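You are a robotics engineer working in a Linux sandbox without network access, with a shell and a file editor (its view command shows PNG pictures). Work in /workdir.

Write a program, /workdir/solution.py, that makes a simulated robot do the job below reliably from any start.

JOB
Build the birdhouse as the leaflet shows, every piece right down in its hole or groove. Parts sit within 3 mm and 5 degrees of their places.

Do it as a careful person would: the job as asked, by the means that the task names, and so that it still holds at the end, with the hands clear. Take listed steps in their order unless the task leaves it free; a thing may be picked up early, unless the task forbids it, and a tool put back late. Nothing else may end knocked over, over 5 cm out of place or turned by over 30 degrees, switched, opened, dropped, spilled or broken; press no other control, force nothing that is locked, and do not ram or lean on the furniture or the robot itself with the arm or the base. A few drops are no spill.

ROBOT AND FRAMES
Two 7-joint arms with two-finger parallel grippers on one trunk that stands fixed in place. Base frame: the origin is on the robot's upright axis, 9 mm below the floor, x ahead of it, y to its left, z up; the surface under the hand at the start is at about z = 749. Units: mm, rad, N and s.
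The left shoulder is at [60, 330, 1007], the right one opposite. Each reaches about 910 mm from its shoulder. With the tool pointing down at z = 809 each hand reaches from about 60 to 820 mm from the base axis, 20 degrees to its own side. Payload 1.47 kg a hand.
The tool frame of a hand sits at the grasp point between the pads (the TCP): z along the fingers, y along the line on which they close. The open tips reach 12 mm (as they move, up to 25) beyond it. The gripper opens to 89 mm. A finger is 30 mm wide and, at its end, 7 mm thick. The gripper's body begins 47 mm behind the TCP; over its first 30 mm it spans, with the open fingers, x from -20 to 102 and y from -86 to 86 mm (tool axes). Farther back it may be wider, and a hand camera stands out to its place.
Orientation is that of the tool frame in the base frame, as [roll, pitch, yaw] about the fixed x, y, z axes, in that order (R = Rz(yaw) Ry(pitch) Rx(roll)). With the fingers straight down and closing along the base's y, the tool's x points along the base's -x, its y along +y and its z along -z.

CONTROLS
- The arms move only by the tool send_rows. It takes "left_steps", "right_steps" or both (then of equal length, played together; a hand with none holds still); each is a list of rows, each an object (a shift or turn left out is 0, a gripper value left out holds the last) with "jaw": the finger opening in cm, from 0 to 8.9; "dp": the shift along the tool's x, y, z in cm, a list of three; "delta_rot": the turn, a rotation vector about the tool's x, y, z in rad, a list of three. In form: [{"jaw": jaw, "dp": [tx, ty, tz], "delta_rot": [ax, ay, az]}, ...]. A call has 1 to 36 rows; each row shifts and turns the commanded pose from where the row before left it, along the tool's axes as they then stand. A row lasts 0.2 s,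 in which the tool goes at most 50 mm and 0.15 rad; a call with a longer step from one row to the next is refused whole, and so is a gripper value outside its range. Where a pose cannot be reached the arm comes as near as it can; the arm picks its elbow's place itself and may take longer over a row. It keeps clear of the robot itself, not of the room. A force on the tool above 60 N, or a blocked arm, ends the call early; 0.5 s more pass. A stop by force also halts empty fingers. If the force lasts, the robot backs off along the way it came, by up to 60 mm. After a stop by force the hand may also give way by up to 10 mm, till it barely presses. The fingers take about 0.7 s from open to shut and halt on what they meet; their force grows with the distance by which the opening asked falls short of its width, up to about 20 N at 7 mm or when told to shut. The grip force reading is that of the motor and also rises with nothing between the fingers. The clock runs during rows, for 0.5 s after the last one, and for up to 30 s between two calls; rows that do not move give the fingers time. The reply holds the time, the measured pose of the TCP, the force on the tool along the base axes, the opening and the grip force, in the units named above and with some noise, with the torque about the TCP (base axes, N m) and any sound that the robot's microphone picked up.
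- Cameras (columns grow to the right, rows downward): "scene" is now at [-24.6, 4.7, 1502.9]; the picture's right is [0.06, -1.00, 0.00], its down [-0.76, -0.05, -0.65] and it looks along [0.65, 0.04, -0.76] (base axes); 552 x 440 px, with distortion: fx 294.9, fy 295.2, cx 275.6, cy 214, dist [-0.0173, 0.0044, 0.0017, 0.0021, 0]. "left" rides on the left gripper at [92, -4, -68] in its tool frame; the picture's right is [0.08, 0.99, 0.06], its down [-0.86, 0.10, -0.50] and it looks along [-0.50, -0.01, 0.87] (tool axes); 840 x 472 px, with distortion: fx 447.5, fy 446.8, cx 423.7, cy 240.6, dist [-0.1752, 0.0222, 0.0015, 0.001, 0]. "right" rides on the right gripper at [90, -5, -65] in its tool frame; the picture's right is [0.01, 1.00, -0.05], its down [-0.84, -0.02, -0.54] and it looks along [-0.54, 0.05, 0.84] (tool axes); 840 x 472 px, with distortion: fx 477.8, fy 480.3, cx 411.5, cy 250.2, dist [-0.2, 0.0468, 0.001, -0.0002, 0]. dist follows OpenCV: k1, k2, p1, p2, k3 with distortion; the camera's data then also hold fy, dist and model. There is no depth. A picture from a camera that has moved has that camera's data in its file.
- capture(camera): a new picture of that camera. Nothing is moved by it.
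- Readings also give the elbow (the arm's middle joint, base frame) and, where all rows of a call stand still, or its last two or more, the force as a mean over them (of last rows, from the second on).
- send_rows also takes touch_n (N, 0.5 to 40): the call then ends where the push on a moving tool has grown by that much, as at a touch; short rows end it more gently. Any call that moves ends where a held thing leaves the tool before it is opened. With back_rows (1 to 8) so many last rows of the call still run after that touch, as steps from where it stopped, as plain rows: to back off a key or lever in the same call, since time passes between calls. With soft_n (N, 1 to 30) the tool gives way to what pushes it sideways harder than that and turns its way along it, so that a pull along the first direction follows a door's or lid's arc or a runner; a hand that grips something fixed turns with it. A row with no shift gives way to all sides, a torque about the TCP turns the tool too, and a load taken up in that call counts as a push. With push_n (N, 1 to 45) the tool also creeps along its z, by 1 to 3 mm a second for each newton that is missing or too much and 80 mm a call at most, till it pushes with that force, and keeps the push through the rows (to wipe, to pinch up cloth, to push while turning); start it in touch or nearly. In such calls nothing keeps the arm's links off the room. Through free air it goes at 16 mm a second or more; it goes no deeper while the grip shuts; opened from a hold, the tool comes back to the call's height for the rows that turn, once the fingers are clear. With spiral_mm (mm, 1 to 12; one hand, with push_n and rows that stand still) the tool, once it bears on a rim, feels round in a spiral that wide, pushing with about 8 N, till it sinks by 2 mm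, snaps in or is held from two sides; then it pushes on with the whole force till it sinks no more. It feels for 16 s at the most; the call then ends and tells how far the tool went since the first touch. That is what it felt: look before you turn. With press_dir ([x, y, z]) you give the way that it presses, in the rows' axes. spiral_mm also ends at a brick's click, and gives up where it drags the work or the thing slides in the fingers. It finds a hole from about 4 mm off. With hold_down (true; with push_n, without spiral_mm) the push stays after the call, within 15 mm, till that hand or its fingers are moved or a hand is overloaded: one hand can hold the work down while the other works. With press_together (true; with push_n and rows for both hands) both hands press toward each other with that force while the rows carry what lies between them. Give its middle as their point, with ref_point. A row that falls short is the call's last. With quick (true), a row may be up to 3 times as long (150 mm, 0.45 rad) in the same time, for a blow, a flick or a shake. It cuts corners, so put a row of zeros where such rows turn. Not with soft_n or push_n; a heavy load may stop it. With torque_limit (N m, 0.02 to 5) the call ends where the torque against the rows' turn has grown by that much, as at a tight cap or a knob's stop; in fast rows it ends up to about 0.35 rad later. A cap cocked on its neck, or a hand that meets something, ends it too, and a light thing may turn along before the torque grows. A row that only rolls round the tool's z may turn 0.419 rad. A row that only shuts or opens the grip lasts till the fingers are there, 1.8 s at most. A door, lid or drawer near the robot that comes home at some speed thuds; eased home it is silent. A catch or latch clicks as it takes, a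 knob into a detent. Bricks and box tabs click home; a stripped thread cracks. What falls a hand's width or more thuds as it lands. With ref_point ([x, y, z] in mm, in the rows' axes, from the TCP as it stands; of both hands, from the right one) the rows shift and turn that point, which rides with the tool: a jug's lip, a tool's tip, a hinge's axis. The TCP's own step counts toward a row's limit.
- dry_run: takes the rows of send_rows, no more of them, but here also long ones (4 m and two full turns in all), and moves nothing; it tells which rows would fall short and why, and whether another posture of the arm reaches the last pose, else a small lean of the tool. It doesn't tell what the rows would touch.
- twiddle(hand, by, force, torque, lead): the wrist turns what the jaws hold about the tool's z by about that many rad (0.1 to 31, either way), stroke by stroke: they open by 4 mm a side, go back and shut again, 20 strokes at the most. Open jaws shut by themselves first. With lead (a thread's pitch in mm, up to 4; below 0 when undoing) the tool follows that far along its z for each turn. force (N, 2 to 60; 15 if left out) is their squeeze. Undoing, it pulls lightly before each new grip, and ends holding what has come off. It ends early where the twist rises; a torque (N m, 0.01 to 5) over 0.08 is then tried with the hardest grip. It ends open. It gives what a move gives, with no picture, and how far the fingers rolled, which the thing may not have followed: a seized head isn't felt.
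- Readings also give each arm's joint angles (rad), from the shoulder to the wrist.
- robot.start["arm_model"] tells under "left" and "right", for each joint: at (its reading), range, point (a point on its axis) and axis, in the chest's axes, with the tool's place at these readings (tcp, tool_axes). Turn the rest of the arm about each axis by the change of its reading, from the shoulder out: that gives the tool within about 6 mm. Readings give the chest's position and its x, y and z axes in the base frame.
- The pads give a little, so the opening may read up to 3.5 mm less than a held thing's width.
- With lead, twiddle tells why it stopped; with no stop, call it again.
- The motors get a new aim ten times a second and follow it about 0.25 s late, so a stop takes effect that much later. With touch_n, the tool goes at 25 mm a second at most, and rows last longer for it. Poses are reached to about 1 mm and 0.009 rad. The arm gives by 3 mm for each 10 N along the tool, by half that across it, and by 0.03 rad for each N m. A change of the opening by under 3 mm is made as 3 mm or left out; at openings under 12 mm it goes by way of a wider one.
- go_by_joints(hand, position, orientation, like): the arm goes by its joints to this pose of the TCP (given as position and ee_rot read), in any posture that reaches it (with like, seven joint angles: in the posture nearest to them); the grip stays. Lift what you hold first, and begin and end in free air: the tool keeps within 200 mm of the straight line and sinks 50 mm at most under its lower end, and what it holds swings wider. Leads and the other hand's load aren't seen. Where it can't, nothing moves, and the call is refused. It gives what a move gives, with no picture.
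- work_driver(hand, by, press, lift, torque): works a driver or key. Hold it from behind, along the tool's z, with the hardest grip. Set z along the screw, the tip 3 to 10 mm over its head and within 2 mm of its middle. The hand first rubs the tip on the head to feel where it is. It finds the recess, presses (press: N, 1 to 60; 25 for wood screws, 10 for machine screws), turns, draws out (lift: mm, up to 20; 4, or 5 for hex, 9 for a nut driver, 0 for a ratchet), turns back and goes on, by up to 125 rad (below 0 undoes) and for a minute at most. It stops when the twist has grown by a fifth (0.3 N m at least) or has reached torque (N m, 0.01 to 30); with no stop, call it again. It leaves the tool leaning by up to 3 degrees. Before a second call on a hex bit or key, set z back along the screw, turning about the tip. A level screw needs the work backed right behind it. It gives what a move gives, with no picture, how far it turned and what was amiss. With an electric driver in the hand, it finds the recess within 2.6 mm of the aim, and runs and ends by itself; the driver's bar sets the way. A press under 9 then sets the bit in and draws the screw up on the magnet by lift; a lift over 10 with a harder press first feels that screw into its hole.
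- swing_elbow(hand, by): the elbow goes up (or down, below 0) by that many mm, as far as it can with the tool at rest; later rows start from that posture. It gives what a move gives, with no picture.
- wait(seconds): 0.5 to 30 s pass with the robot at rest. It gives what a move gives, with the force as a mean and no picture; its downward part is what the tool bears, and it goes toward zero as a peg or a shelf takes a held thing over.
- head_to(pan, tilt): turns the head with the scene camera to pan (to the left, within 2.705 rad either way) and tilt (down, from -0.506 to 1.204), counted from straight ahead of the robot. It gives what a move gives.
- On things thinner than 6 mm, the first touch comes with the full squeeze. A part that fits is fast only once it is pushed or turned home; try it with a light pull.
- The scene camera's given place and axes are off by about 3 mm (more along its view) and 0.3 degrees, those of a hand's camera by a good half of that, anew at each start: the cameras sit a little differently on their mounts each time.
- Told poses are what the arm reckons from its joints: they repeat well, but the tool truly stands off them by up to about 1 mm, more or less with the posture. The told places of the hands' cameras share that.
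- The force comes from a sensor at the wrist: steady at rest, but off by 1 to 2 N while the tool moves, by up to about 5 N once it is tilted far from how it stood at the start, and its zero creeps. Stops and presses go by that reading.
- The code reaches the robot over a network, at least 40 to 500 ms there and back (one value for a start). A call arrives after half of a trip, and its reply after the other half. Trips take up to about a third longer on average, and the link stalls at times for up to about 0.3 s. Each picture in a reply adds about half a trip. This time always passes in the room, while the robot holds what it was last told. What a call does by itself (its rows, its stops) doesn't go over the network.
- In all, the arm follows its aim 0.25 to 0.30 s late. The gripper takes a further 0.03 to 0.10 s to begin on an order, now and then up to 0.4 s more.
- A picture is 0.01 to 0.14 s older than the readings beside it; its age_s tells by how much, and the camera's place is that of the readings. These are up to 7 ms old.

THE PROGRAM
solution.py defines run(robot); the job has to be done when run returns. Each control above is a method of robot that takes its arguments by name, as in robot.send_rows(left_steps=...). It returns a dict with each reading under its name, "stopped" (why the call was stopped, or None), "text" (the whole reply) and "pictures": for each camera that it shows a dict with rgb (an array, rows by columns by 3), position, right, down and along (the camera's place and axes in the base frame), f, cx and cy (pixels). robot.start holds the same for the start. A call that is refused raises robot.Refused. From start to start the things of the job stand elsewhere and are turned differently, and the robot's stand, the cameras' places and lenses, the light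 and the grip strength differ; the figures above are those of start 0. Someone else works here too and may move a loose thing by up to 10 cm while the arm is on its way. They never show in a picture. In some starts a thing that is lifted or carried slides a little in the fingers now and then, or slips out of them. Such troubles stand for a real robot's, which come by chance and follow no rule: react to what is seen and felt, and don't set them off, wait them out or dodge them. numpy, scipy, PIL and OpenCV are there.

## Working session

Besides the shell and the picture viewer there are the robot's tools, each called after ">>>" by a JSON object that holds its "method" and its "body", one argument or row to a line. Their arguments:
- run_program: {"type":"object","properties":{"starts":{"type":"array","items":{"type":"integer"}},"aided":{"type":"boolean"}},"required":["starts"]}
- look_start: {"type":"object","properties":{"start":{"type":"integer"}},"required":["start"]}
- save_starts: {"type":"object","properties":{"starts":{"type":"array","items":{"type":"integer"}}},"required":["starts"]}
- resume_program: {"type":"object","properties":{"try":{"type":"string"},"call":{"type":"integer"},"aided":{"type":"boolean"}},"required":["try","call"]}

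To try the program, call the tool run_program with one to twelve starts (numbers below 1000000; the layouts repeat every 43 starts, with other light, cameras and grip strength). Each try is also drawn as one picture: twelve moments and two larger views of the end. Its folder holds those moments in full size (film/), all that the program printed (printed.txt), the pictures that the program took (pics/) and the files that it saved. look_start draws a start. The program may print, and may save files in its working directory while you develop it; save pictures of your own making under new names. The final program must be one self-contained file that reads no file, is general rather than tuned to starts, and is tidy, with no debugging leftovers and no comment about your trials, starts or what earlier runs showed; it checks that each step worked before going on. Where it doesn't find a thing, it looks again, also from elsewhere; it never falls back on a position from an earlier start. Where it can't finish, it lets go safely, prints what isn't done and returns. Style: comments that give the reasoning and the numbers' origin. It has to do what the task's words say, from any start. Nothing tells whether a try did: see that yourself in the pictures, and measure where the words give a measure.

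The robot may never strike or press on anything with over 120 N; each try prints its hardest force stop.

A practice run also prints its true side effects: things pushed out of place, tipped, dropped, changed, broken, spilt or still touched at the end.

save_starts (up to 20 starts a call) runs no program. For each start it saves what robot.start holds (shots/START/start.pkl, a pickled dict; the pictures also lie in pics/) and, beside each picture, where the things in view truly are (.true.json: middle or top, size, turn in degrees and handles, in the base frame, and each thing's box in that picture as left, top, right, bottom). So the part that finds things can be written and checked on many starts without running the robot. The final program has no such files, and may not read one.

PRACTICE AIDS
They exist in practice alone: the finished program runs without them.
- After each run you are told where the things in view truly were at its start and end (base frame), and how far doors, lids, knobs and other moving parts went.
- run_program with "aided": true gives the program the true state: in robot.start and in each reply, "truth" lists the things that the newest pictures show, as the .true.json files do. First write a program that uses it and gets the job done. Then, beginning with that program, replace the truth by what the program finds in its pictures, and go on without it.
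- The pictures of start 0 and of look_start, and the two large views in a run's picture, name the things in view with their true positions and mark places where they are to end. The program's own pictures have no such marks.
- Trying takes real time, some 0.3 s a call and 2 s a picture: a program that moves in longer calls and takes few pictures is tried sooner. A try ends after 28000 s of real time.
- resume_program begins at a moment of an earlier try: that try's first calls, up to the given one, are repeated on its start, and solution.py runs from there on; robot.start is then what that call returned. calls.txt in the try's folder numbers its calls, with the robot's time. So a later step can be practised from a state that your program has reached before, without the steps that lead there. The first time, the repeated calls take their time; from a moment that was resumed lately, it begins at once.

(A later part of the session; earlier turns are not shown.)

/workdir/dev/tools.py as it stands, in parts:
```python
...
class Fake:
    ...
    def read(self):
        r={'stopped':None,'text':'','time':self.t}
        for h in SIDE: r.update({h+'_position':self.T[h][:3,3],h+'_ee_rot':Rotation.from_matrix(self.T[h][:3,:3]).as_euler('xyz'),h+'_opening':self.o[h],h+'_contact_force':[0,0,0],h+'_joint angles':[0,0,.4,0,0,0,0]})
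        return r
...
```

```bash
cd /workdir && md5sum solution.py dev/solution_063.py && wc -l solution.py && python3 -c "import ast;ast.parse(open('solution.py').read());print('parses')" && grep -nE "open\(|pickle|np\.load|imread|imwrite|\.save\(|truth|aided" solution.py | head; grep -nE "^(import|from) " solution.py; grep -niE "start [0-9]+|trial|debug|earlier run" solution.py | head; ls; ls -dt */ | head
```

```text
b1e8037de6e2dc0d134e3ff88ce09285  solution.py
b1e8037de6e2dc0d134e3ff88ce09285  dev/solution_063.py
2495 solution.py
parses
1648:    def into_the_open(self):
2343:            stroke = slides.into_the_open()
10:import contextlib
11:import heapq
12:import itertools
13:from collections import Counter, namedtuple
14:from functools import lru_cache
16:import cv2
17:import numpy as np
18:from numpy.linalg import inv
19:from scipy import ndimage
20:from scipy.spatial import ConvexHull
21:from scipy.spatial.transform import Rotation
__pycache__
dev
pics
runs
shots
solution.py
start0
runs/
dev/
__pycache__/
shots/
pics/
start0/
```

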